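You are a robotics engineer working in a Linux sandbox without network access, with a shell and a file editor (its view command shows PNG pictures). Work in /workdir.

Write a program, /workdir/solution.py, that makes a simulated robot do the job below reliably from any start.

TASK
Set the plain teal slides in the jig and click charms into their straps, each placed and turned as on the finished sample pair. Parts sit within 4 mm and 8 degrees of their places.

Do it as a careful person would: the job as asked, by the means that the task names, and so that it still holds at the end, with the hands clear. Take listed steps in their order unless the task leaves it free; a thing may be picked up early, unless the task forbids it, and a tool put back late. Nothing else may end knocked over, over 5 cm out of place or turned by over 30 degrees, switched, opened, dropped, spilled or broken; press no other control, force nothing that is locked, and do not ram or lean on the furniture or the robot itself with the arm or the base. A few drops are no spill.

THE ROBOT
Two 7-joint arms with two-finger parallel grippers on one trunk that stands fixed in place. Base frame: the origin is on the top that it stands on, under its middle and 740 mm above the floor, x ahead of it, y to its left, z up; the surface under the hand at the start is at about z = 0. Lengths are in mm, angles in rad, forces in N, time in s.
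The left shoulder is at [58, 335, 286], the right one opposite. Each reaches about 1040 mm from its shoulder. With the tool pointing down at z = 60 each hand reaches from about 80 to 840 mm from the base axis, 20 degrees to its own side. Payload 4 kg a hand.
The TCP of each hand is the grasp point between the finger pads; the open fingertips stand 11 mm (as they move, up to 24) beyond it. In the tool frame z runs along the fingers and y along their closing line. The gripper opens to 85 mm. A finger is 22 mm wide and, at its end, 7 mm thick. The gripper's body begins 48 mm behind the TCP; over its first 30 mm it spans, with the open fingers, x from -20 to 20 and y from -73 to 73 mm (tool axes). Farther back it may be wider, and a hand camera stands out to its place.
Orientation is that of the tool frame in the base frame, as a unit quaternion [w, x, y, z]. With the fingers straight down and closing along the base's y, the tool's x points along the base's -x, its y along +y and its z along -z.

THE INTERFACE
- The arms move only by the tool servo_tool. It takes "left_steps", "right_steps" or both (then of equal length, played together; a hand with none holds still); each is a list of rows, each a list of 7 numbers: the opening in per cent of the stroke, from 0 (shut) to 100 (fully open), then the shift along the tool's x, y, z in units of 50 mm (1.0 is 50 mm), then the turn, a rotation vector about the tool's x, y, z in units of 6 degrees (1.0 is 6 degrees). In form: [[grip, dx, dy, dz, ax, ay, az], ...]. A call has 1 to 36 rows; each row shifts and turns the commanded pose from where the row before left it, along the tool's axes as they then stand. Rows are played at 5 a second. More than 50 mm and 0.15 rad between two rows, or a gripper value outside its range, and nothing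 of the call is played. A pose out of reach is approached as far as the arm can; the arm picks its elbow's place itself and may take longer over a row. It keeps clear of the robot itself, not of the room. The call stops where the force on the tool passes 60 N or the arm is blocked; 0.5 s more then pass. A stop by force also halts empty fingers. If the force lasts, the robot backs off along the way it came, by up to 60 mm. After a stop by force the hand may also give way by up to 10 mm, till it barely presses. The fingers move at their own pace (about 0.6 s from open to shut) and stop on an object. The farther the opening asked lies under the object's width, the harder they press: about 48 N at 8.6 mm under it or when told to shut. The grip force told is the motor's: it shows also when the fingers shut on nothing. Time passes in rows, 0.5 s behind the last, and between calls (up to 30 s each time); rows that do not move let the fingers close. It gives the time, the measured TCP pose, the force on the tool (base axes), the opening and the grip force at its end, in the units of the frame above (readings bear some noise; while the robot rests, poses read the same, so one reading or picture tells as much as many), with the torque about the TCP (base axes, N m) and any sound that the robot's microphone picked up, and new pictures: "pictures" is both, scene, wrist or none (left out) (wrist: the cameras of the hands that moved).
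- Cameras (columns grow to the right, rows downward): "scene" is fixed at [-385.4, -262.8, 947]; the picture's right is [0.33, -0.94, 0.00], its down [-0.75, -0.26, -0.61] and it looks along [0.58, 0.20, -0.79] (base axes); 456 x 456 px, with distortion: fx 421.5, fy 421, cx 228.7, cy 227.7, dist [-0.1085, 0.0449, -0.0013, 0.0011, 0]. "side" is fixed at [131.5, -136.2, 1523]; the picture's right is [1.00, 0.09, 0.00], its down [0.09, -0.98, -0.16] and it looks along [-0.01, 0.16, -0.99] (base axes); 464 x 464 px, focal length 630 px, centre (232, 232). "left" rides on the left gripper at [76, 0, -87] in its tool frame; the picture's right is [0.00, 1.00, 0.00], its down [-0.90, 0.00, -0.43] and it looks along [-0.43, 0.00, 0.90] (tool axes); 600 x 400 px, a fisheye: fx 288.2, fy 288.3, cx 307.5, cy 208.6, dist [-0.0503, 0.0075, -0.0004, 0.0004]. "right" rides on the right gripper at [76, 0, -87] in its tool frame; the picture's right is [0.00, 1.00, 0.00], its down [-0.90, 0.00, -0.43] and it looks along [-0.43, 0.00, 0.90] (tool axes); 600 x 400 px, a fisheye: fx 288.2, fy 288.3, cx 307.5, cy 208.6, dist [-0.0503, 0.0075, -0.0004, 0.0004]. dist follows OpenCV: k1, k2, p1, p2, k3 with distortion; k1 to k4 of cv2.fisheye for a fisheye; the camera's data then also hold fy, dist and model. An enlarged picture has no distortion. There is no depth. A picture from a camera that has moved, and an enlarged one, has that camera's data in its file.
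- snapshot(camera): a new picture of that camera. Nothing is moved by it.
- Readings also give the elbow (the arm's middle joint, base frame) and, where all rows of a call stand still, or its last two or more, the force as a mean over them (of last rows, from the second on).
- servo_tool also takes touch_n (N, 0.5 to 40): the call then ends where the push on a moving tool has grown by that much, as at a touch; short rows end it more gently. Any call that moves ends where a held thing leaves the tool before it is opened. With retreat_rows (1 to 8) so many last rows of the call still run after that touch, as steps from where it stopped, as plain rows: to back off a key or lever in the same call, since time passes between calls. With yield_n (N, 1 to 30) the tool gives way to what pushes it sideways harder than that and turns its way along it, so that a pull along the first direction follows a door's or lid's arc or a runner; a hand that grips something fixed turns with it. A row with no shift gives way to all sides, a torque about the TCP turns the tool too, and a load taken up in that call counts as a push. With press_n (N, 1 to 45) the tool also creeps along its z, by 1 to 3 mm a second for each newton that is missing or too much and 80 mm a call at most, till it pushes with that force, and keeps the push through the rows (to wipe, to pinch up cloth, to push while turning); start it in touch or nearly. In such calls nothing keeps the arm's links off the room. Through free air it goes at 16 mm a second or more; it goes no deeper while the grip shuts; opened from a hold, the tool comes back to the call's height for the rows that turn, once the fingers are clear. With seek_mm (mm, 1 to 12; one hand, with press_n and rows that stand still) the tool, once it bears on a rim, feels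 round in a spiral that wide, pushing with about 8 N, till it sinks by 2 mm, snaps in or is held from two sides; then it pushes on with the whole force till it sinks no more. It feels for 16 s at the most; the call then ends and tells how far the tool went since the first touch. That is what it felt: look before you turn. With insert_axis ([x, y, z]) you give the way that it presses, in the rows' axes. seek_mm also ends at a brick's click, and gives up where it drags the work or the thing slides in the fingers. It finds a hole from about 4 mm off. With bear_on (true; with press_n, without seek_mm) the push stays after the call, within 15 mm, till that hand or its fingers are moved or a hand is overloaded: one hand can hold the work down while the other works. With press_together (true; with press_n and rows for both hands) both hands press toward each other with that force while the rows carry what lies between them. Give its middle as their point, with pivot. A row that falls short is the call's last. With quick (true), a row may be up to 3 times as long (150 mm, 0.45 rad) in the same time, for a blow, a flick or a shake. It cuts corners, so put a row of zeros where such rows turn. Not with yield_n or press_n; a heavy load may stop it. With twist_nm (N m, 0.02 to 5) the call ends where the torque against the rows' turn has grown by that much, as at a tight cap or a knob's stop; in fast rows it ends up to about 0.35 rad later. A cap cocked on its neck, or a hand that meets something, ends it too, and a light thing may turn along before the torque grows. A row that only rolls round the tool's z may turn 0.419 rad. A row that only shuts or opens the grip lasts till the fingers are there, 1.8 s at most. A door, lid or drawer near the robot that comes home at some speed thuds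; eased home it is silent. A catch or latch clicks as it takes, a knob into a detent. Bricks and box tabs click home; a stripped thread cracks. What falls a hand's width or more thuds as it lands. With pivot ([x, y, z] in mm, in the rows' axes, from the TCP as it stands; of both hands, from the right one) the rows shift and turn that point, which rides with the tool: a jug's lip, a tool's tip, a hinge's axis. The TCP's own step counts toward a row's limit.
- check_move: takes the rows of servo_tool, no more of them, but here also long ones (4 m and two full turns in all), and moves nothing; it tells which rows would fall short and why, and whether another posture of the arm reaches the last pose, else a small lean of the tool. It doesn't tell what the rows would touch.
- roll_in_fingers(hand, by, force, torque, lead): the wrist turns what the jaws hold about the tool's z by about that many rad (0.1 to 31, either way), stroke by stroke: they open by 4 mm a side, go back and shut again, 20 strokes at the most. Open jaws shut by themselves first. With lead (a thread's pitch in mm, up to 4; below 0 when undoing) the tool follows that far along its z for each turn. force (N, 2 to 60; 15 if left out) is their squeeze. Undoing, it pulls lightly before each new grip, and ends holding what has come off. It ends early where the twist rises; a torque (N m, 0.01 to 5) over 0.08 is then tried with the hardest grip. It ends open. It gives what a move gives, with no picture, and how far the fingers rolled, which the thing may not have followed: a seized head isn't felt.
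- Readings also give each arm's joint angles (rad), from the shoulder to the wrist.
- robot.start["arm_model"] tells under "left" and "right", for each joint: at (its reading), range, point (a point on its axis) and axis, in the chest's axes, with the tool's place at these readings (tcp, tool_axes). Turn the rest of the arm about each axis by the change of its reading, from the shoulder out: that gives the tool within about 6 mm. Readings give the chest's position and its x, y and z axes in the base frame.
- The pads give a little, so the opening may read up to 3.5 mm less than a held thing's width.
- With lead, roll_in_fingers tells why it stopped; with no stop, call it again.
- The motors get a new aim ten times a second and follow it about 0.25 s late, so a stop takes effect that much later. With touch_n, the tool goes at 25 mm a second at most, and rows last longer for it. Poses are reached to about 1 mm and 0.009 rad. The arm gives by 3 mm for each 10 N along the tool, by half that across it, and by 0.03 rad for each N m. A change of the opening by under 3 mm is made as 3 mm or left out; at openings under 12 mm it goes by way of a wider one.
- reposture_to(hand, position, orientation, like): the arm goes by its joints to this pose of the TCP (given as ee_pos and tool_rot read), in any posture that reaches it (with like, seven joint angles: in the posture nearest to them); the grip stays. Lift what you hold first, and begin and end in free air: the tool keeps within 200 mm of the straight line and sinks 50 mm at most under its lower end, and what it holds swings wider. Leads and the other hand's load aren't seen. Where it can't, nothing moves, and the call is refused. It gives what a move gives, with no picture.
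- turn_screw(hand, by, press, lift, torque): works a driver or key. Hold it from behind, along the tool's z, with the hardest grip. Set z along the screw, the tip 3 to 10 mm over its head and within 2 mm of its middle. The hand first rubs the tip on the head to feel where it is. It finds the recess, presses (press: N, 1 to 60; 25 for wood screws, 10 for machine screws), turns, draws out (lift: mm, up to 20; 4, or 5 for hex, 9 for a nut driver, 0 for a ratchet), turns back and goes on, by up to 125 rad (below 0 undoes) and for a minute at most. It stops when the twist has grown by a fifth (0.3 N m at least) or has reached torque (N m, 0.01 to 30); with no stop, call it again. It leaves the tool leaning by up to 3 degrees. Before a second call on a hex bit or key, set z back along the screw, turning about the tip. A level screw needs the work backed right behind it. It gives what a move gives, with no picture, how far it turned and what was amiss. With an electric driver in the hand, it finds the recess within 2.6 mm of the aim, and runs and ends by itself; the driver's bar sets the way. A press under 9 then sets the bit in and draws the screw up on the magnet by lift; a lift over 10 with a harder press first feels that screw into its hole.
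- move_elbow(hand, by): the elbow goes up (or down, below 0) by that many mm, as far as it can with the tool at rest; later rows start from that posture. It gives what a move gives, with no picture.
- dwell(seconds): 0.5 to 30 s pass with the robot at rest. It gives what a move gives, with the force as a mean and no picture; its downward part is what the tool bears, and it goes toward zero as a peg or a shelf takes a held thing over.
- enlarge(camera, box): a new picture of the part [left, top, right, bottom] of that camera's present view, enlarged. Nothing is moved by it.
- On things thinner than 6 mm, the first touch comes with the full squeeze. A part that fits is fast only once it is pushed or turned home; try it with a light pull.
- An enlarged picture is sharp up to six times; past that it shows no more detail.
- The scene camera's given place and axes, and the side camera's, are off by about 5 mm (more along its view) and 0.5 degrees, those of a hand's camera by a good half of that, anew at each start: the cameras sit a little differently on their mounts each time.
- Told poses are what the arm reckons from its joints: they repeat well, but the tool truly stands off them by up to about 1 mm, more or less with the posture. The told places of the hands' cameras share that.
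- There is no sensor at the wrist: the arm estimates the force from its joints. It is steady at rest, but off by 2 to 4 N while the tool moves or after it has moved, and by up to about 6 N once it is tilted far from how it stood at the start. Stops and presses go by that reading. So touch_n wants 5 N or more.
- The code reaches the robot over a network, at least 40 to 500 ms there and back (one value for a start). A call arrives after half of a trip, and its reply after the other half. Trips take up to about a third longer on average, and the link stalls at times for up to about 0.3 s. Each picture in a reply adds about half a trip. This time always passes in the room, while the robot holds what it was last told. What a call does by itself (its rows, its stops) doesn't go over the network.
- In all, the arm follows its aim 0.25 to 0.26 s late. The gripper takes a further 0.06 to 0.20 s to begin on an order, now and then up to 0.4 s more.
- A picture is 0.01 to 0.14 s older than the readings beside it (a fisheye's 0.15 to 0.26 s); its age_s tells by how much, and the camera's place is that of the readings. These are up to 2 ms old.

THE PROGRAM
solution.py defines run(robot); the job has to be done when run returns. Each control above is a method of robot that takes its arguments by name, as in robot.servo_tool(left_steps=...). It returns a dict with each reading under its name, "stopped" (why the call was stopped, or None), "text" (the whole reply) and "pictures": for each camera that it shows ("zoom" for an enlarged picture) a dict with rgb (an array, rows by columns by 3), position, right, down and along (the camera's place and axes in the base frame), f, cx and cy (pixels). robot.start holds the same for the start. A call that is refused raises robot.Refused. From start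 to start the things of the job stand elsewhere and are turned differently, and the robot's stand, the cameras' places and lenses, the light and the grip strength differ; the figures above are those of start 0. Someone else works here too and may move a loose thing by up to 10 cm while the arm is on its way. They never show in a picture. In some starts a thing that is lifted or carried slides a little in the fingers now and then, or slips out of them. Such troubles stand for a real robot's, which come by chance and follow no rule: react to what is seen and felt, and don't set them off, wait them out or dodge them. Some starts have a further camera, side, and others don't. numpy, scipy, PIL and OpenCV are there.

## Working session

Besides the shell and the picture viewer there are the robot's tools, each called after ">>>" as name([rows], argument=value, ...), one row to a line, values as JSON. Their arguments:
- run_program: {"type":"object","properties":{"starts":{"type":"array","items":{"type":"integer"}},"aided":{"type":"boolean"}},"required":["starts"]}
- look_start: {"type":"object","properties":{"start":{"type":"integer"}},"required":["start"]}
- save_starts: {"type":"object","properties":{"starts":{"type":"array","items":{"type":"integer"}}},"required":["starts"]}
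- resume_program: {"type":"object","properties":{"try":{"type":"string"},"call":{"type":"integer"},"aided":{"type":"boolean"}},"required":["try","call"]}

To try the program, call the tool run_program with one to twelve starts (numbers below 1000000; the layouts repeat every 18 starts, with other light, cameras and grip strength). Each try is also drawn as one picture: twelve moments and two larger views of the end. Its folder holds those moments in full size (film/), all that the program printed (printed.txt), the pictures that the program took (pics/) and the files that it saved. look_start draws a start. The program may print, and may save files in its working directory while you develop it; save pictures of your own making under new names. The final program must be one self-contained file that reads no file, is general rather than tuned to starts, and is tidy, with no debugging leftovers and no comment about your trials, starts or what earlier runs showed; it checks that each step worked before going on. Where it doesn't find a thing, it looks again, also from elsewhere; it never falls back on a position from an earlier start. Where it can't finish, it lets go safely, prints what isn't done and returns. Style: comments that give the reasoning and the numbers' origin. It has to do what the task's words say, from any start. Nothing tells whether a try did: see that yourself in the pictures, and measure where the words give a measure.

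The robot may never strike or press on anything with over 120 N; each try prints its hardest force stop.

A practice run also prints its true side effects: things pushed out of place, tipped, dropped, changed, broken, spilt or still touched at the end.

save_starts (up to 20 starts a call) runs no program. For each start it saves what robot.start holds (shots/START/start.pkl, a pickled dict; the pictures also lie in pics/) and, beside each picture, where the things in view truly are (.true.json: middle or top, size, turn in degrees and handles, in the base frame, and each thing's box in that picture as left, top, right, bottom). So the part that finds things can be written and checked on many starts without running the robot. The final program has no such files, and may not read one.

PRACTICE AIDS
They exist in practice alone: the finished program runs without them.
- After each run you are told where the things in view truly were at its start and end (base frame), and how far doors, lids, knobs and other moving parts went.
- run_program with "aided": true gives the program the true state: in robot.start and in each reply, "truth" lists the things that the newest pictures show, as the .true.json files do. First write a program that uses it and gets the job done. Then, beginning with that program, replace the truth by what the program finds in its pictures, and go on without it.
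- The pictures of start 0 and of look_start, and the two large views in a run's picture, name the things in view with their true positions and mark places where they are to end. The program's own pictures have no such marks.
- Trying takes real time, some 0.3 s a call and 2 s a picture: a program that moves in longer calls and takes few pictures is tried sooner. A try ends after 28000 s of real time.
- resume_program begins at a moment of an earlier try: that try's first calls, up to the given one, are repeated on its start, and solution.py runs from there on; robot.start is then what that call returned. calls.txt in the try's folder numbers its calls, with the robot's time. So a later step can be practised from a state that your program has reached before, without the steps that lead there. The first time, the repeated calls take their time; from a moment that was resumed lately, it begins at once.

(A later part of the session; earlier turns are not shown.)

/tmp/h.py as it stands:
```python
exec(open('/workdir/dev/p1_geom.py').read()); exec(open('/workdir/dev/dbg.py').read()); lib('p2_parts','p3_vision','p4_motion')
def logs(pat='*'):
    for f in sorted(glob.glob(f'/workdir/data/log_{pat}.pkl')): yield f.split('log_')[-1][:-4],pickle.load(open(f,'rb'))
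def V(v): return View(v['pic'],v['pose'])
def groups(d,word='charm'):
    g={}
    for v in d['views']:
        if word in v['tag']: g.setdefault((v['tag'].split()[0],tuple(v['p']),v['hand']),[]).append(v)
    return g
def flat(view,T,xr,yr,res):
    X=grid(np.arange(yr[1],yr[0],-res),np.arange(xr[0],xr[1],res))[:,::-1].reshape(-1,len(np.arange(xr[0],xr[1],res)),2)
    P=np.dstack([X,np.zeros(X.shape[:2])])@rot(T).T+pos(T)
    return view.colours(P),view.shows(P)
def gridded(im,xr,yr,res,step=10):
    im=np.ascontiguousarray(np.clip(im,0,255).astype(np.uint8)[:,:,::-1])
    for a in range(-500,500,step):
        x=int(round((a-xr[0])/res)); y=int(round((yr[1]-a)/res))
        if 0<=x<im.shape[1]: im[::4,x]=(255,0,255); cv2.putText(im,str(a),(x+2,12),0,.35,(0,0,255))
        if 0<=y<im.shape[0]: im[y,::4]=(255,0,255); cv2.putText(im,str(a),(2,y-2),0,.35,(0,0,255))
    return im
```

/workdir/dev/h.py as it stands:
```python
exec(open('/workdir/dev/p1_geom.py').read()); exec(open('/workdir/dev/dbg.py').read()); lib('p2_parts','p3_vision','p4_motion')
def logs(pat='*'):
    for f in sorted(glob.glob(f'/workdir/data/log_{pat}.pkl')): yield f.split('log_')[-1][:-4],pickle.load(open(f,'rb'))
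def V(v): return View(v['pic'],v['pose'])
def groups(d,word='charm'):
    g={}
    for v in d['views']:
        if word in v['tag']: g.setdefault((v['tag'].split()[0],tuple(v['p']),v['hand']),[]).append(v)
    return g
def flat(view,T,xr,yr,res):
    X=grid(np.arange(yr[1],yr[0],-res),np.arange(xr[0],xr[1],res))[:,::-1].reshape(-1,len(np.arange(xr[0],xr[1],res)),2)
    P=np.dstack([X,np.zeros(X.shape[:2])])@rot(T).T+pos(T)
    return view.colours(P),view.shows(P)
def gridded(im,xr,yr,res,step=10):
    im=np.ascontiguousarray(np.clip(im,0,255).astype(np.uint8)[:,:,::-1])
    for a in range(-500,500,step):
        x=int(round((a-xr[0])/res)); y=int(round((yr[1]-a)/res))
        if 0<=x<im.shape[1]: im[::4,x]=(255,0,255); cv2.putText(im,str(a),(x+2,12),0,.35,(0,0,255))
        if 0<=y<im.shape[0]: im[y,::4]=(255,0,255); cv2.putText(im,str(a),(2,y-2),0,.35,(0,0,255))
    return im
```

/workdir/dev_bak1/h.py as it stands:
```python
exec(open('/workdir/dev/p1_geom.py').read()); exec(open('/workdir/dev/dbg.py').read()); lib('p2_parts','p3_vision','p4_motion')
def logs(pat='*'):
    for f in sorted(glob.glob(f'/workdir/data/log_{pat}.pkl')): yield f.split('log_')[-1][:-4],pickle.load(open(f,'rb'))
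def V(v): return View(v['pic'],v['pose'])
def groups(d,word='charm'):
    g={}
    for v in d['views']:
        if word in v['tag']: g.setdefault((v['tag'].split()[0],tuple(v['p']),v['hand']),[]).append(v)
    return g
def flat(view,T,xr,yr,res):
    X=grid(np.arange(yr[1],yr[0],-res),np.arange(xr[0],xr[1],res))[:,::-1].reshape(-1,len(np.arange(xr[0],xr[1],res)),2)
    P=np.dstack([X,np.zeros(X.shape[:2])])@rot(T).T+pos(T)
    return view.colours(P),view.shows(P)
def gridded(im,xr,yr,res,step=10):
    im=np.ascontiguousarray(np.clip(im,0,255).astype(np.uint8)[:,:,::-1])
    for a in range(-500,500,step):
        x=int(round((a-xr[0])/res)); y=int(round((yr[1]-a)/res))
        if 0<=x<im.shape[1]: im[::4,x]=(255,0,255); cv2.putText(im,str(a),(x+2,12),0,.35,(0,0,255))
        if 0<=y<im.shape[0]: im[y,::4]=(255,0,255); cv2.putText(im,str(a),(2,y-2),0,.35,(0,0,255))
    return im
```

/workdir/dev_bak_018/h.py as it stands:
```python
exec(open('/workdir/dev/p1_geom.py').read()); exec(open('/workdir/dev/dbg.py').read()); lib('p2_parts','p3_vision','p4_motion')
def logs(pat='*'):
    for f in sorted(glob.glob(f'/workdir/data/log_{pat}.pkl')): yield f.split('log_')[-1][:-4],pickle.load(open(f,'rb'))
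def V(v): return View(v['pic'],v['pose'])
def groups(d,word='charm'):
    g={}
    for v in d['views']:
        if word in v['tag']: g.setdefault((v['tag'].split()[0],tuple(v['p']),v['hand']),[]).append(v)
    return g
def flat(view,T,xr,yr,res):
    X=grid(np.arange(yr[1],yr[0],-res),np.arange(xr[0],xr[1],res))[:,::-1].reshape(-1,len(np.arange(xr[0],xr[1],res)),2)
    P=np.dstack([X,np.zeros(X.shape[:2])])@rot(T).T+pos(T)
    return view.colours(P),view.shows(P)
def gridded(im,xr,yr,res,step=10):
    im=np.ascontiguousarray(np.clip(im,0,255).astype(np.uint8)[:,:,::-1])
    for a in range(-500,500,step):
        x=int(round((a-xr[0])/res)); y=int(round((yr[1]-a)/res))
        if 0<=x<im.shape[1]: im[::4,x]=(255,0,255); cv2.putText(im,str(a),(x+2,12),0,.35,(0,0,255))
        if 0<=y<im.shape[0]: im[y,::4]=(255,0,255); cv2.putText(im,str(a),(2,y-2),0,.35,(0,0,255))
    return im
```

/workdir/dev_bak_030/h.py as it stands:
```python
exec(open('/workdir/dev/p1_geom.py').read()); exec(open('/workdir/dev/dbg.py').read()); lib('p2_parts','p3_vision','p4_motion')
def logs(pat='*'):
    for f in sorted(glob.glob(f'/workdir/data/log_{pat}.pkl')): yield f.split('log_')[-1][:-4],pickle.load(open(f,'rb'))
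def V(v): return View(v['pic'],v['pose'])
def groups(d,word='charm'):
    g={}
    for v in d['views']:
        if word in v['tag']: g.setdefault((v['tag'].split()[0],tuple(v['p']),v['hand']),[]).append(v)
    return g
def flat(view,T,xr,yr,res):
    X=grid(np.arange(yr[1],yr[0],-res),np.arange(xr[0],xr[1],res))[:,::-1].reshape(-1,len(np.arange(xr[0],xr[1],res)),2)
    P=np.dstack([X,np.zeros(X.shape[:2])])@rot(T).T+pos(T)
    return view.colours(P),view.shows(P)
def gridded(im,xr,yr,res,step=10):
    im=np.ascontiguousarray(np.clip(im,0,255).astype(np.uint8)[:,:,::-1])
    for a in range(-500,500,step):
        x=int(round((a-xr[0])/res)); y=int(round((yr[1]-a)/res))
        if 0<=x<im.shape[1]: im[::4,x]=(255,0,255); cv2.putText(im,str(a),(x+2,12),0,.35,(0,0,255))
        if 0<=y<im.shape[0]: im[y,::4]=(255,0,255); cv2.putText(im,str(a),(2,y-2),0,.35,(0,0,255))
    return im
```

```bash
cd /workdir; cat /tmp/sim_s.txt; echo; for k in 27 29 31; do echo "#### $k"; grep -n "misfit\|Setback\|take .* slide\|seat short\|pop\|truth plain" runs/030_start$k/printed.txt | cut -c1-170; done
```

```text
NOWAY left q [ 0.62  0.36  0.2   1.96  1.41 -0.2   2.14] to [ 0.    0.25  0.    0.6  -0.    1.8   2.  ] [586.  19. 264.] [547. 329. 628.] clear [16. 16.] [16. 16.]
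 253   470 plan: relocate
 311   590 plan: relocate
NOWAY left q [ 1.5   0.55  0.15  1.29  0.13  1.02 -1.44] to [ 1.3   0.9  -0.    0.97  0.    1.27 -0.29] [ 217. -263.  270.] [ 226. -278.  146.] clear [16. 16.] [10.61 16.  ]
#### layout 0 seed 1: clock 695 calls 370 cpu 89 {'check': 29, 'servo': 608, 'elbow': 25, 'look': 33}
 119   226 plan: relocate
 139   264 plan: relocate
 161   309 plan: relocate
 225   430 plan: relocate
Setback: something slipped out of the left hand.
#### layout 1 seed 1: clock 803 calls 419 cpu 113 {'check': 33, 'servo': 713, 'look': 38, 'elbow': 19}
#### layout 2 seed 1: clock 623 calls 333 cpu 99 {'check': 26, 'servo': 544, 'look': 30, 'elbow': 23}
 226   428 plan: relocate
 308   580 plan: relocate
#### layout 3 seed 1: clock 694 calls 369 cpu 92 {'check': 29, 'servo': 595, 'elbow': 38, 'look': 33}
NOWAY right q [ 0.88  0.85  0.32  1.72  1.5  -0.79  2.23] to [ 0.    0.25  0.    0.6  -0.    1.8   2.  ] [440. 194.  89.] [ 546. -329.  628.] clear [10.92 16.  ] [16. 16.]
 283   535 plan: relocate
#### layout 4 seed 1: clock 625 calls 337 cpu 88 {'check': 26, 'servo': 544, 'elbow': 24, 'look': 31}
SIM unreachable right [ 448.12 -284.71   97.88] [-0.18  0.68 -0.71] [-0.36  0.8   0.    1.76 -0.67  1.2  -1.49] [0.77] [4.79] [np.False_, np.True_]
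Setback: the right hand can't reach a pose.
NOWAY left q [ 0.8   0.8   0.07  1.98  0.93 -0.54 -0.47] to [ 0.    0.25  0.    0.6  -0.    1.8   0.  ] [ 420. -165.   68.] [546. 329. 628.] clear [15.02 16.  ] [16. 16.]
 203   392 plan: relocate
NOWAY right q [-0.06  0.07 -0.02  1.18  0.02  1.5  -1.71] to [-0.47  0.44 -0.    2.3   0.    0.4  -2.42] [ 505. -355.  520.] [ 330. -464.   67.] clear [16.   15.91] [16. 16.]
#### layout 5 seed 1: clock 715 calls 376 cpu 68 {'check': 30, 'servo': 632, 'look': 33, 'elbow': 20}
NOWAY left q [ 1.07  0.67 -0.32  1.62 -0.16  0.7   1.36] to [ 1.26  0.86  0.    1.18 -0.35  1.24  0.4 ] [ 129. -215.  128.] [ 135. -242.  131.] clear [16. 16.] [16. 16.]
 146   298 plan: relocate
NOWAY right q [-0.23  0.49  0.23  2.42  1.62 -1.02 -0.02] to [ 0.    0.25  0.    0.6  -0.    1.8   0.  ] [ 435. -225.  166.] [ 546. -329.  628.] clear [16. 16.] [16. 16.]
#### layout 6 seed 1: clock 729 calls 376 cpu 86 {'check': 29, 'servo': 628, 'elbow': 40, 'look': 32}
 123   230 plan: relocate
NOWAY right q [ 1.63  0.72 -0.    1.69  0.    0.73  1.12] to [ 1.1   1.12 -0.    1.07 -0.95  0.35  1.21] [ 31. 157.  58.] [358. 456.  67.] clear [16. 16.] [16. 16.]
#### layout 7 seed 1: clock 686 calls 358 cpu 76 {'check': 27, 'servo': 589, 'look': 32, 'elbow': 38}
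#### layout 8 seed 1: clock 624 calls 334 cpu 64 {'check': 26, 'servo': 545, 'elbow': 23, 'look': 30}
 107   212 plan: relocate
 147   281 plan: relocate
 311   585 plan: relocate
#### layout 9 seed 1: clock 687 calls 368 cpu 96 {'check': 29, 'servo': 598, 'elbow': 25, 'look': 34}
NOWAY left q [ 1.17  0.71 -0.1   1.51 -0.35  0.8   1.71] to [ 1.27  1.13  0.    0.55 -0.16  1.77  0.96] [ 157. -241.  125.] [ 192. -257.  140.] clear [16. 16.] [16. 16.]
 220   418 plan: relocate
 260   494 plan: relocate
 315   596 plan: relocate
Setback: something slipped out of the right hand.
#### layout 10 seed 1: clock 772 calls 408 cpu 80 {'check': 31, 'servo': 664, 'reposture': 7, 'look': 38, 'elbow': 33}
Setback: something slipped out of the left hand.
 222   414 plan: relocate
 266   495 plan: relocate
#### layout 11 seed 1: clock 721 calls 388 cpu 68 {'check': 30, 'servo': 637, 'look': 34, 'elbow': 20}
 153   313 plan: relocate
NOWAY left q [ 1.62  0.77  0.14  1.56 -0.14  0.83 -0.57] to [ 1.03  0.61 -0.    1.63 -0.    0.9  -0.09] [  77. -192.   65.] [309. -88. 126.] clear [10.53 15.91] [16. 16.]
Setback: the fingers find no room round the star charm.
NOWAY right q [ 0.04  0.25  0.08  0.6  -0.03  1.8  -0.49] to [-1.84  0.78  0.    2.19 -0.08  0.96 -0.02] [ 546. -329.  628.] [  45. -464.   58.] clear [16. 16.] [16. 16.]
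 320   627 plan: relocate
#### layout 12 seed 1: clock 731 calls 378 cpu 113 {'check': 30, 'servo': 641, 'look': 34, 'elbow': 26}
 104   209 plan: relocate
 150   306 plan: relocate
NOWAY right q [ 0.76  0.17  0.11  2.21  1.39 -0.16  2.06] to [ 0.    0.25  0.    0.6  -0.    1.8   2.  ] [430.  19. 260.] [ 546. -329.  628.] clear [16. 16.] [16. 16.]
NOWAY left q [ 1.01  0.07  0.49  2.31  0.71 -0.43 -0.04] to [ 0.    0.25  0.    0.6  -0.    1.8   0.  ] [465.  -1. 340.] [546. 329. 628.] clear [16. 16.] [16. 16.]
#### layout 13 seed 1: clock 799 calls 403 cpu 85 {'check': 32, 'servo': 697, 'elbow': 37, 'look': 34}
NOWAY left q [ 1.07  0.94 -0.23  1.03 -0.16  1.04  0.98] to [ 1.32  0.78 -0.    1.35 -0.13  0.69  2.43] [ 229. -323.  126.] [ 199. -321.  131.] clear [16.   14.86] [16. 16.]
 285   550 plan: relocate
#### layout 14 seed 1: clock 696 calls 360 cpu 67 {'check': 28, 'servo': 599, 'reposture': 7, 'look': 32, 'elbow': 30}
NOWAY right q [-0.45  0.37 -0.49  1.4  -0.08  1.31  1.74] to [-0.15  0.51  0.    1.6  -0.39  1.11  1.76] [ 535. -304.  333.] [ 530. -292.  200.] clear [16. 16.] [16. 16.]
SIM unreachable right [ 437.75 -205.84   97.32] [ 0.    0.71 -0.71] [-0.25  0.7   0.    2.06 -1.01  0.94 -1.19] [0.47] [3.31] [np.False_, np.True_]
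Setback: the right hand can't reach a pose.
NOWAY left q [ 0.78  0.46  0.19  2.14  1.07 -0.45  2.59] to [ 0.    0.25  0.    0.6  -0.    1.8   2.  ] [447. -75. 180.] [546. 329. 628.] clear [16. 16.] [16. 16.]
 311   604 plan: relocate
#### layout 15 seed 1: clock 741 calls 386 cpu 79 {'check': 31, 'servo': 647, 'elbow': 30, 'look': 33}
NOWAY left q [ 1.27  0.69 -0.31  1.45  0.22  1.04  1.45] to [ 1.3   0.73  0.    1.45 -0.38  1.09  0.41] [ 121. -193.  146.] [  98. -188.  128.] clear [16.   15.94] [16. 16.]
NOWAY right q [ 0.12  0.07  0.17  1.19 -0.    1.49 -0.29] to [-0.27  0.44 -0.    2.31  0.    0.39  0.68] [ 507. -344.  517.] [ 347. -409.   67.] clear [16.    4.31] [16. 16.]
NOWAY left q [ 0.24  0.12  0.33  0.91 -0.19  1.6  -0.23] to [ 1.42  0.77  0.    1.82 -1.61 -0.62  2.47] [535. 301. 602.] [ 325. -218.  102.] clear [16. 16.] [16. 16.]
#### layout 16 seed 1: clock 625 calls 340 cpu 70 {'check': 28, 'servo': 556, 'elbow': 12, 'look': 30}
 164   301 plan: relocate
 225   406 plan: relocate
 300   544 plan: relocate
 321   588 plan: relocate
NOWAY right q [ 0.27  0.46  0.61  1.86 -0.4   1.27  2.81] to [-0.16  0.49  0.    1.97 -0.24  0.99  2.78] [ 386. -328.  180.] [ 376. -318.  124.] clear [16. 16.] [16. 16.]
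      3 NOWAY right q [ 0.42  0.49  0.55  1.89 -0.38  1.02  2.8 ] to [-0.16  0.49  0.    1.97 -0.24  0.99  2.78] [ 426. -289.  143.] [ 376. -318.  124.] clear [16. 16.] [16. 16.]
      3 NOWAY right q [ 0.42  0.42  0.57  1.7  -0.32  1.26  2.77] to [-0.16  0.49  0.    1.97 -0.24  0.99  2.78] [ 448. -287.  217.] [ 376. -318.  124.] clear [16. 16.] [16. 16.]
 368   656 plan: relocate
#### layout 17 seed 1: clock 806 calls 442 cpu 66 {'check': 36, 'servo': 705, 'look': 39, 'elbow': 26}

#### 27
36:  99   156 take right slide right -0.22 lean 0.0 width 78.0
40: 115   190 seat short 4.55
44: 120   196 misfit right slide [ 0.2  2.2 -0. ] -0.26 abs [309.4  -5.4   9. ] [310.3  45.5   0. ]
45: 120   196     truth plain teal right-foot slide [310.0, -5.0, 39.0] -90.0 0
46: 120   196 take left slide left -0.73 lean 8.0 width 78.0
50: 135   223 seat short 4.56
54: 140   228 misfit left slide [-0.7  2.1 -0. ] -0.62 abs [308.3  99.7   9. ] [309.9  44.6   0. ]
55: 140   228     truth plain teal left-foot slide [309.0, 99.0, 39.0] -90.0 0
167:Setback: the fingers met something 12.4 mm short of the fish charm.
188: 452   752 misfit right slide [ 3.3  2.4 -0. ] -0.34 abs [313.4  -4.    9. ] [311.1  46.6   0. ]
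189: 452   752     truth plain teal right-foot slide [313.0, -5.0, 39.0] -90.0 0
190: 452   752 take right slide right -0.07 lean 0.0 width 70
195: 464   767     truth plain teal right-foot slide [310.0, -7.0, 71.0] -90.0 1
197:Setback: the right slide is not where it was.
202: 485   807 take right slide right -0.64 lean 8.0 width 70
205: 491   818     truth plain teal right-foot slide [348.0, 358.0, 30.0] -45.0 0
207:Setback: the right slide is not where it was.
212: 499   831 take right slide right -0.81 lean 0.0 width 70
215:Setback: the right hand finds no way.
250:Setback: no slide is to be seen.
254: 602   999 misfit left slide [ 1.4  1.6 -0. ] -1.09 abs [311.6 100.3   9. ] [311.   45.7   0. ]
255: 602   999     truth plain teal left-foot slide [311.0, 99.0, 39.0] -91.0 0
#### 29
37: 104   211 take right slide left -0.15 lean 0.0 width 78.0
41: 119   248 seat short 3.69
45: 124   255 misfit right slide [-0.1  0.1  0. ] 0.32 abs [ 309.  -108.8    9. ] [309.8 -55.9  -0. ]
46: 124   255     truth plain teal right-foot slide [310.0, -108.0, 39.0] -90.0 0
47: 124   255 take left slide right -0.43 lean 11.0 width 78.0
51: 140   288 seat short 3.55
55: 145   294 misfit left slide [ 3.8  1.3 -0. ] -0.69 abs [311.1  -1.7   9. ] [308.3 -56.   -0. ]
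56: 145   294     truth plain teal left-foot slide [313.0, -1.0, 39.0] -91.0 0
57: 145   294 take left slide right -0.03 lean 0.0 width 78.0
61: 158   314 seat short 3.94
65: 163   320 misfit left slide [ 1.4 -1.4  0. ] 0.04 abs [308.9  -4.2   9. ] [308.5 -55.8  -0. ]
66: 163   320     truth plain teal left-foot slide [311.0, -3.0, 39.0] -90.0 0
190: 433   831 misfit right slide [ 2.7 -2.4  0. ] 0.34 abs [ 310.8 -110.     9. ] [308.8 -54.7  -0. ]
191: 433   831     truth plain teal right-foot slide [312.0, -110.0, 39.0] -90.0 0
192: 433   831 take right slide left -0.1 lean 0.0 width 70
197: 447   856     truth plain teal right-foot slide [310.0, -107.0, 70.0] -90.0 0
199:Setback: the right slide is not where it was.
204: 459   877 take right slide left -0.24 lean 0.0 width 70
209: 470   896     truth plain teal right-foot slide [306.0, -107.0, 71.0] -89.0 0
211:Setback: the right slide is not where it was.
216: 482   916 take right slide left -0.38 lean 8.0 width 70
218: 490   935   > servo_tool None ['heard: pop, pop']
222: 496   946 seat short 5.16
226: 502   954 misfit right slide [-1.8  0.2  0. ] 0.12 abs [ 308.6 -107.8    9. ] [311.1 -55.   -0. ]
227: 502   954     truth plain teal right-foot slide [309.0, -108.0, 39.0] -90.0 0
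231: 505   958 misfit left slide [ 0.9 -2.4  0. ] 0.29 abs [311.3  -4.9   9. ] [311.3 -55.5  -0. ]
232: 505   958     truth plain teal left-foot slide [312.0, -5.0, 39.0] -90.0 0
#### 31
37: 113   241 take right slide right -0.23 lean 0.0 width 78.0
41: 130   278 seat short 3.79
45: 136   287 misfit right slide [ 0.1 -2.4  0. ] -0.46 abs [260.1 -58.9   9. ] [260.8  -3.5  -0. ]
46: 136   287     truth plain teal right-foot slide [260.0, -60.0, 39.0] -91.0 0
47: 136   287 take right slide left -0.11 lean 0.0 width 78.0
51: 151   316 seat short 3.4
55: 156   324 misfit right slide [2.5 0.6 0. ] 0.1 abs [261.9 -57.8   9. ] [260.4  -5.4  -0. ]
56: 156   324     truth plain teal right-foot slide [262.0, -57.0, 39.0] -90.0 0
57: 156   324 take left slide right -0.85 lean 16.0 width 78.0
61: 172   363 seat short 3.24
65: 177   370 misfit left slide [2.5 0.1 0. ] -1.08 abs [261.8  48.5   9. ] [260.2  -4.5  -0. ]
66: 177   370     truth plain teal left-foot slide [262.0, 47.0, 39.0] -91.0 0
67: 177   370 take left slide right -0.05 lean 0.0 width 78.0
71: 190   395 seat short 3.62
75: 195   401 misfit left slide [ 1.6 -0.5  0. ] 0.06 abs [260.8  48.1   9. ] [260.2  -4.4  -0. ]
76: 195   401     truth plain teal left-foot slide [262.0, 47.0, 39.0] -90.0 0
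83:Setback: something slipped out of the left hand.
97:Setback: something slipped out of the right hand.
220: 565  1181 misfit right slide [ 4.6 -0.4  0. ] -0.63 abs [264.  -56.8   9. ] [260.2  -3.4  -0. ]
221: 565  1181     truth plain teal right-foot slide [264.0, -58.0, 39.0] -91.0 0
222: 565  1181 take right slide left -0.12 lean 0.0 width 70
226:Setback: something slipped out of the left hand.
234: 587  1220 misfit right slide [-0.7  1.1  0. ] -0.88 abs [259.5 -57.5   9. ] [261.2  -5.6  -0. ]
235: 587  1220     truth plain teal right-foot slide [260.0, -57.0, 39.0] -90.0 0
239: 590  1224 misfit left slide [ 3.2 -0.4  0. ] -0.23 abs [263.   46.5   9. ] [260.4  -6.1  -0. ]
240: 590  1224     truth plain teal left-foot slide [264.0, 47.0, 39.0] -90.0 0
241: 590  1224 take left slide right -0.12 lean 0.0 width 70
246: 604  1253     truth plain teal left-foot slide [262.0, 48.0, 72.0] -90.0 1
248:Setback: the left slide is not where it was.
253: 620  1306 take left slide right -0.09 lean 0.0 width 70
256: 624  1312     truth plain teal left-foot slide [319.0, 151.0, 34.0] -92.0 8
258:Setback: the left slide is not where it was.
263: 631  1322 take left slide right -0.12 lean 0.0 width 70
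266: 635  1329     truth plain teal left-foot slide [319.0, 151.0, 34.0] -92.0 8
268:Setback: the left slide is not where it was.
273: 642  1339 take left slide right -0.19 lean 0.0 width 70
276: 646  1345     truth plain teal left-foot slide [319.0, 151.0, 34.0] -92.0 8
278:Setback: the left slide is not where it was.
283: 653  1355 take left slide right -0.43 lean 10.0 width 70
286: 657  1362     truth plain teal left-foot slide [319.0, 151.0, 34.0] -92.0 8
288:Setback: the left slide is not where it was.
293: 664  1372 take left slide right -0.47 lean 13.0 width 70
296: 668  1378     truth plain teal left-foot slide [319.0, 151.0, 34.0] -92.0 8
298:Setback: the left slide is not where it was.
```

```bash
cd /workdir; for k in 33 34 35 19 25 32; do echo "#### $k"; grep  "misfit\|Setback\|take .* slide\|seat short\|pop\|truth plain" runs/030_start$k/printed.txt | cut -c1-170; done
```

```text
#### 33
 140   231 take right slide right -0.22 lean 0.0 width 78.0
 155   266 seat short 4.44
 161   273 misfit right slide [ 0.2  0.  -0. ] -0.36 abs [259.1 -57.9   9. ] [259.7  -5.   -0. ]
 161   273     truth plain teal right-foot slide [260.0, -58.0, 39.0] -90.0 0
 161   273 take left slide left -0.49 lean 11.0 width 78.0
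 177   298 seat short 4.48
 182   304 misfit left slide [-0.2  2.4 -0. ] -0.36 abs [258.8  49.1   9. ] [259.9  -6.2  -0. ]
 182   304     truth plain teal left-foot slide [259.0, 50.0, 39.0] -90.0 0
Setback: something slipped out of the left hand.
 496   822 misfit right slide [-0.6 -1.3 -0. ] 0.48 abs [259.9 -58.4   9. ] [261.4  -4.1  -0. ]
 496   822     truth plain teal right-foot slide [260.0, -59.0, 39.0] -90.0 0
 499   825 misfit left slide [ 0.5  1.3 -0. ] -0.76 abs [260.9  50.4   9. ] [261.1  -3.9  -0. ]
 499   825     truth plain teal left-foot slide [261.0, 49.0, 39.0] -91.0 0
#### 34
 106   171 take right slide right -0.2 lean 0.0 width 78.0
 122   200 seat short 3.43
 127   206 misfit right slide [-1.  -0.5  0. ] -0.17 abs [ 308.6 -108.7    9. ] [310.4 -55.3  -0. ]
 127   206     truth plain teal right-foot slide [309.0, -108.0, 39.0] -90.0 0
 127   206 take left slide right -0.42 lean 7.0 width 78.0
 141   232 seat short 4.84
 146   238 misfit left slide [-0.1  1.  -0. ] 0.14 abs [310.1  -0.6   9. ] [311.3 -54.6  -0. ]
 146   238     truth plain teal left-foot slide [310.0, -1.0, 39.0] -90.0 0
Setback: the left hand can't reach a pose.
Setback: something slipped out of the left hand.
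Setback: something slipped out of the left hand.
 513   884 misfit right slide [ 0.4 -0.8  0. ] 0.5 abs [ 308.2 -109.2    9. ] [308.5 -55.4  -0. ]
 513   884     truth plain teal right-foot slide [310.0, -109.0, 39.0] -90.0 0
 517   889 misfit left slide [ 1.3  1.6 -0. ] 0.21 abs [310.4  -1.    9. ] [309.9 -55.6  -0. ]
 517   889     truth plain teal left-foot slide [311.0, -1.0, 39.0] -90.0 0
#### 35
  96   144 take right slide right -0.13 lean 0.0 width 78.0
 109   174 seat short 3.66
 114   180 misfit right slide [ 0.3 -1.5  0. ] 0.69 abs [310.7 -59.2   9. ] [311.3  -4.7  -0. ]
 114   180     truth plain teal right-foot slide [311.0, -59.0, 39.0] -90.0 0
 114   180 take left slide left -0.95 lean 14.0 width 78.0
 129   209 seat short 3.89
 134   216 misfit left slide [ 0.8 -0.5 -0. ] -0.69 abs [310.   47.7   9. ] [310.   -4.8  -0. ]
 134   216     truth plain teal left-foot slide [311.0, 47.0, 39.0] -91.0 0
Setback: the fish charm is not where it was.
Setback: the fish charm is not where it was.
 613  1033 misfit right slide [ 1.8 -1.5  0. ] 0.78 abs [311.7 -59.6   9. ] [310.6  -5.   -0. ]
 613  1033     truth plain teal right-foot slide [312.0, -59.0, 39.0] -89.0 0
 616  1036 misfit left slide [ 1.9 -0.9  0. ] -0.8 abs [311.9  46.7   9. ] [310.8  -5.4  -0. ]
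 616  1036     truth plain teal left-foot slide [312.0, 47.0, 39.0] -91.0 0
#### 19
 133   284 take right slide left -0.91 lean 22.0 width 78.0
 148   320 seat short 4.01
 153   331 misfit right slide [0.6 2.2 0. ] 0.19 abs [310.4 193.8   9. ] [310.7 244.6  -0. ]
 153   331     truth plain teal right-foot slide [311.0, 195.0, 39.0] -90.0 0
 153   331 take left slide left -0.6 lean 8.0 width 78.0
 166   359 seat short 3.83
 171   366 misfit left slide [ 0.4 -1.2 -0. ] -0.28 abs [310.3 296.3   9. ] [310.6 244.6  -0. ]
 171   366     truth plain teal left-foot slide [310.0, 296.0, 39.0] -90.0 0
 486  1053 misfit right slide [1.5 2.4 0. ] -0.12 abs [310.7 194.9   9. ] [309.7 245.6  -0. ]
 486  1053     truth plain teal right-foot slide [311.0, 195.0, 39.0] -90.0 0
 492  1066 misfit left slide [ 2.2 -1.3 -0. ] -0.87 abs [311.6 297.1   9. ] [310.2 245.4  -0. ]
 492  1066     truth plain teal left-foot slide [312.0, 296.0, 39.0] -91.0 0
 492  1066 take left slide right -0.1 lean 0.0 width 70
 507  1097 seat short 2.15
 514  1113 misfit left slide [ 1.7 -1.1  0. ] 0.11 abs [311.1 297.2   9. ] [310.2 245.3  -0. ]
 514  1113     truth plain teal left-foot slide [311.0, 296.0, 39.0] -90.0 0
#### 25
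 121   201 take right slide right -0.7 lean 21.0 width 78.0
 137   226 seat short 5.03
 142   232 misfit right slide [ 0.8 -0.6  0. ] 0.42 abs [309.3 190.6   9. ] [309.4 244.2  -0. ]
 142   232     truth plain teal right-foot slide [310.0, 192.0, 39.0] -90.0 0
 142   232 take left slide left -0.61 lean 8.0 width 78.0
 158   260 seat short 3.07
 163   266 misfit left slide [-1.   0.1 -0. ] -0.5 abs [308.4 297.3   9. ] [310.  244.2  -0. ]
 163   266     truth plain teal left-foot slide [309.0, 297.0, 39.0] -90.0 0
Setback: something slipped out of the right hand.
Setback: the fingers shut to 0.0 mm on the fish charm.
Setback: the fingers shut to 0.0 mm on the fish charm.
 552   889 misfit right slide [ 0.3 -0.2  0. ] 0.11 abs [309.3 190.8   9. ] [309.8 244.   -0. ]
 552   889     truth plain teal right-foot slide [310.0, 192.0, 39.0] -90.0 0
 558   900 misfit left slide [-0.9 -0.9 -0. ] -1.62 abs [307.4 298.1   9. ] [309.1 246.   -0. ]
 558   900     truth plain teal left-foot slide [309.0, 297.0, 39.0] -92.0 0
#### 32
 101   190 take right slide right -0.18 lean 0.0 width 78.0
 114   215 seat short 3.55
 119   222 misfit right slide [ 1.3 -1.   0. ] -0.27 abs [ 311. -109.    9.] [310.6 -55.    0. ]
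 119   222     truth plain teal right-foot slide [311.0, -109.0, 39.0] -90.0 0
 119   222 take left slide right -0.56 lean 11.0 width 78.0
 135   260 seat short 4.61
 140   266 misfit left slide [1.8 1.5 0. ] -0.93 abs [309.5  -1.3   9. ] [308.7 -55.8  -0. ]
 140   266     truth plain teal left-foot slide [311.0, -1.0, 39.0] -91.0 0
 423   814 misfit right slide [ 2.  -2.4 -0. ] -0.31 abs [ 311.1 -109.7    9. ] [310.1 -54.3  -0. ]
 423   814     truth plain teal right-foot slide [312.0, -110.0, 39.0] -90.0 0
 423   814 take right slide left -0.07 lean 0.0 width 70
 436   840 seat short 2.82
 442   847 misfit right slide [0.1 0.  0. ] -0.07 abs [ 309.1 -107.5    9. ] [309.7 -54.5  -0. ]
 442   847     truth plain teal right-foot slide [311.0, -108.0, 39.0] -90.0 0
 445   851 misfit left slide [1.8 2.1 0. ] -0.69 abs [310.2   0.2   9. ] [309.3 -54.9  -0. ]
 445   851     truth plain teal left-foot slide [312.0, 0.0, 39.0] -91.0 0
```

```bash
cd /workdir; cat /tmp/t4.py; sed -n 186,216p runs/030_start27/printed.txt | cut -c1-160; echo; sed -n 218,258p runs/030_start31/printed.txt | cut -c1-160; echo;  sed -n 188,200p runs/030_start29/printed.txt | cut -c1-160
```

```text
exec(open('/workdir/dev/h.py').read()); exec(open('/workdir/dev/rv.py').read())
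d=pickle.load(open(sys.argv[1]+'/views.pkl','rb')); want=list(map(int,sys.argv[2:])); ims=[]
for c in want:
    vs=[v for v in d if v['call']==c]; v=vs[0]
    w=View.__new__(View); w.rgb=cv2.imdecode(v['rgb'],1).astype(np.float32); w.f,w.centre,w.pose=v['f'],v['c'],v['cam']
    im=np.ascontiguousarray(w.rgb.astype(np.uint8)[:,:,::-1])
    for v,col in zip([v for v in vs if v['e'] is not None],[(255,0,255),(0,0,255),(255,0,0)]): im=draw(w,v['e'],v['pose'],col,im)
    s=760/max(im.shape[:2]); im=cv2.resize(im,None,fx=s,fy=s); o=np.zeros((760,760,3),np.uint8); o[:im.shape[0],:im.shape[1]]=im[:760,:760]; cv2.putText(o,str(c),(5,25),0,.8,(0,255,255),2); ims.append(o)
while len(ims)%2: ims.append(0*ims[0])
cv2.imwrite('/tmp/a.png',np.vstack([np.hstack(ims[i:i+2]) for i in range(0,len(ims),2)]))
 452   752 refit right slide [-0.   1.3 -0. ] [ 0.  -0.  -0.1] 0.93 470 0
 452   752 refit Jig [1.2 2.  0. ] [ 0.   0.  -0.3] 0.93 355 0
 452   752 misfit right slide [ 3.3  2.4 -0. ] -0.34 abs [313.4  -4.    9. ] [311.1  46.6   0. ]
 452   752     truth plain teal right-foot slide [313.0, -5.0, 39.0] -90.0 0
 452   752 take right slide right -0.07 lean 0.0 width 70
 457   758 refit right slide [ 2.7  0.1 -1.6] [ 0.1 -0.6 -0. ] 0.98 356 0
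 460   764 shut 0.67 67.7 43.9
 464   767 refit right slide [ 1.7 -0.3 -0.4] [-0.4 -0.5 -0.3] 0.15 347 6
 464   767     thought [313.2  -6.1  38.8]
 464   767     truth plain teal right-foot slide [310.0, -7.0, 71.0] -90.0 1
 464   767     truth finished right-foot sample [575.0, -8.0, 38.0] -90.0 0
Setback: the right slide is not where it was.
 482   804 inspect left [349.9 360.4  -0. ] 170
 485   807 inspect left [348. 360.  30.] 141
 485   807 flat [352.5 354.3  -0. ] 39.2 [0.46, 0.46, 0.31, 0.31]
 485   807 slide -1 True [352.5 354.3  -0. ] 39.15
 485   807 take right slide right -0.64 lean 8.0 width 70
 491   818 refit right slide [-2.6  4.5  1.9] [ 1.1 -1.3 -1.2] 0.4 370 6
 491   818     thought [352.5 354.3  -0. ]
 491   818     truth plain teal right-foot slide [348.0, 358.0, 30.0] -45.0 0
 491   818     truth finished right-foot sample [575.0, -8.0, 38.0] -90.0 0
Setback: the right slide is not where it was.
 496   828 inspect left [352.5 354.3  -0. ] 170
 499   831 inspect left [348. 356.  30.] 141
 499   831 flat [348.3 359.8   0. ] 46.6 [0.5, 0.46, 0.29, 0.28]
 499   831 slide -1 True [348.3 359.8   0. ] 46.63
 499   831 take right slide right -0.81 lean 0.0 width 70
 505   842 refit right slide [ 1.8  1.4 -0.2] [ 0.6 -0.4 -1.9] 0.96 359 0
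 508   849 shut 0.39 67.7 44.1
Setback: the right hand finds no way.
 524   900 inspect right [278.   70.9   0. ] 170

 565  1181 refit right slide [0.8 0.4 0. ] [ 0.   0.  -0.1] 0.92 470 0
 565  1181 refit Jig [0. 1. 0.] [-0.  -0.  -0.2] 0.97 331 0
 565  1181 misfit right slide [ 4.6 -0.4  0. ] -0.63 abs [264.  -56.8   9. ] [260.2  -3.4  -0. ]
 565  1181     truth plain teal right-foot slide [264.0, -58.0, 39.0] -91.0 0
 565  1181 take right slide left -0.12 lean 0.0 width 70
 571  1196 refit right slide [-0.  -0.8 -0.5] [ 0.8 -0.1 -0.2] 0.91 460 0
 574  1203 shut 0.5 67.3 40.5
 575  1205   > servo_tool stopped in row 4 (left hand): the held thing left the tool; the commanded pose is now the measured one []
Setback: something slipped out of the left hand.
 581  1213 inspect left [263.9 -57.3   0. ] 170
 584  1216 inspect left [264. -60.  30.] 141
 584  1216 flat [259.3 -58.8   9. ] -1.0 [0.49, 0.37, 0.35, 0.33]
 584  1216 slide -1 True [259.3 -58.8   9. ] -1.05
 587  1220 inspect left [259.3 -58.8  37. ] 135
 587  1220 refit right slide [ 0.2  1.3 -0. ] [ 0. -0.  0.] 0.84 469 0
 587  1220 refit Jig [ 1.  -2.1 -0. ] [-0.  -0.  -0.2] 0.9 404 0
 587  1220 misfit right slide [-0.7  1.1  0. ] -0.88 abs [259.5 -57.5   9. ] [261.2  -5.6  -0. ]
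 587  1220     truth plain teal right-foot slide [260.0, -57.0, 39.0] -90.0 0
 590  1224 inspect left [262.3  47.4  37. ] 135
 590  1224 refit left slide [ 0.7 -0.9  0. ] [-0.   0.  -0.2] 0.86 470 0
 590  1224 refit Jig [-0.7 -0.5 -0. ] [ 0.   0.  -0.1] 0.92 373 0
 590  1224 misfit left slide [ 3.2 -0.4  0. ] -0.23 abs [263.   46.5   9. ] [260.4  -6.1  -0. ]
 590  1224     truth plain teal left-foot slide [264.0, 47.0, 39.0] -90.0 0
 590  1224 take left slide right -0.12 lean 0.0 width 70
 597  1240 refit left slide [ 2.3  1.8 -2.2] [-0.3 -0.7  0.3] 0.71 359 6
 600  1249 shut 0.7 67.3 40.7
 604  1253 refit left slide [ 1.2 -0.3 -0.3] [ 0.8 -0.5 -0.2] 0.13 344 6
 604  1253     thought [263.1  48.8  39.1]
 604  1253     truth plain teal left-foot slide [262.0, 48.0, 72.0] -90.0 1
 604  1253     truth finished left-foot sample [525.0, 48.0, 38.0] -90.0 0
Setback: the left slide is not where it was.
 617  1303 inspect right [320.1 146.4   0. ] 170
 620  1306 inspect right [324. 156.  30.] 141
 620  1306 flat [319.  150.4   0. ] -1.5 [0.5, 0.34, 0.31, 0.27]
 620  1306 slide 1 True [319.  150.4   0. ] -1.45
 620  1306 take left slide right -0.09 lean 0.0 width 70
 624  1312 refit left slide [ 1.4 -0.8 -0.9] [-0.5 -0.4  0.7] 0.34 355 6
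 624  1312     thought [319.  150.4   0. ]
 624  1312     truth plain teal left-foot slide [319.0, 151.0, 34.0] -92.0 8
 624  1312     truth finished left-foot sample [525.0, 48.0, 38.0] -90.0 0
Setback: the left slide is not where it was.

 433   831 refit right slide [ 0.1 -0.8 -0. ] [-0.  0.  0.] 0.95 470 0
 433   831 refit Jig [0.4 1.1 0. ] [-0.   0.  -0.1] 0.97 317 0
 433   831 misfit right slide [ 2.7 -2.4  0. ] 0.34 abs [ 310.8 -110.     9. ] [308.8 -54.7  -0. ]
 433   831     truth plain teal right-foot slide [312.0, -110.0, 39.0] -90.0 0
 433   831 take right slide left -0.1 lean 0.0 width 70
 440   846 refit right slide [ 2.3  0.  -1.9] [ 0.1 -0.1  0.1] 0.97 358 0
 443   853 shut 0.57 67.2 47.6
 447   856 refit right slide [ 4.7 -0.2 -1. ] [-0.1 -0.9  0.1] 0.12 348 6
 447   856     thought [ 310.5 -107.1   38.6]
 447   856     truth plain teal right-foot slide [310.0, -107.0, 70.0] -90.0 0
 447   856     truth finished right-foot sample [575.0, -108.0, 38.0] -90.0 0
Setback: the right slide is not where it was.
 456   874 inspect left [471.1 269.3   0. ] 170
```

```bash
cd /workdir; python /tmp/t4.py runs/030_start27 457 464 505 527
```

```text
(no output)
```

View /tmp/a.png

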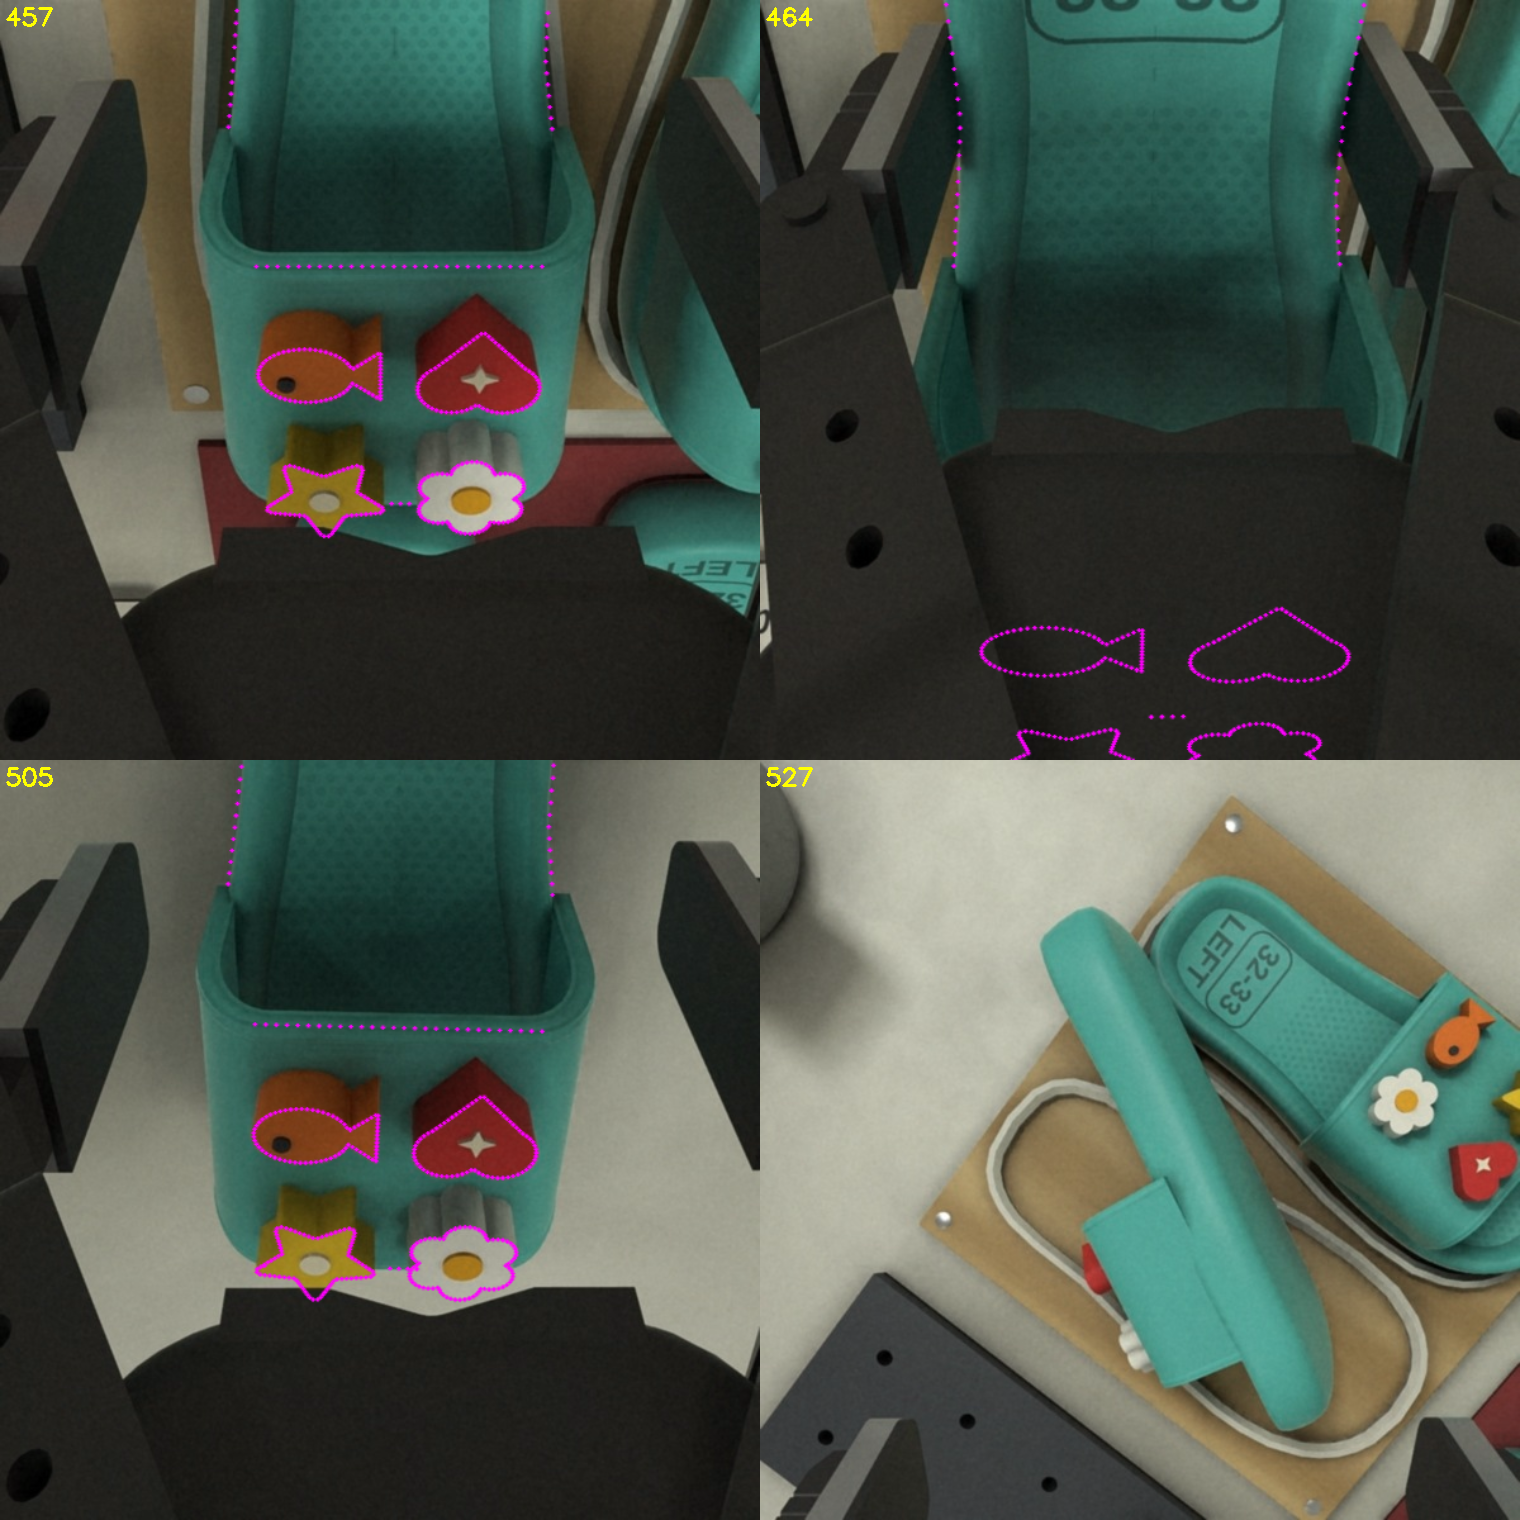

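```bash
cd /workdir; sed -n 505,526p runs/030_start27/calls.txt | cut -c1-260; echo; sed -n 603,618p runs/030_start31/calls.txt | cut -c1-260; ls runs/030_start27
```

```text
505 842.5 s enlarge
506 844.1 s servo_tool
507 847.1 s servo_tool
508 848.9 s servo_tool
509 850.5 s servo_tool
510 856.0 s check_move
511 860.0 s servo_tool
512 860.8 s check_move
513 861.7 s servo_tool
514 862.6 s check_move
515 863.8 s servo_tool
516 875.8 s servo_tool
517 883.6 s servo_tool
518 891.3 s servo_tool
519 893.3 s servo_tool
520 895.3 s servo_tool
521 896.9 s servo_tool
522 897.1 s check_move
523 899.7 s servo_tool
524 899.8 s enlarge
525 900.6 s check_move
526 901.8 s servo_tool

603 1253.0 s servo_tool
604 1253.4 s enlarge
605 1256.9 s check_move
606 1259.2 s servo_tool
607 1260.3 s check_move
608 1262.2 s servo_tool
609 1278.2 s servo_tool
610 1286.3 s servo_tool
611 1293.6 s servo_tool
612 1295.5 s servo_tool
613 1297.8 s servo_tool
614 1299.8 s servo_tool
615 1300.3 s check_move
616 1302.6 s servo_tool
617 1303.1 s enlarge
618 1304.5 s check_move
calls.txt
film
film.png
pics
printed.txt
solution.py
views.pkl
```

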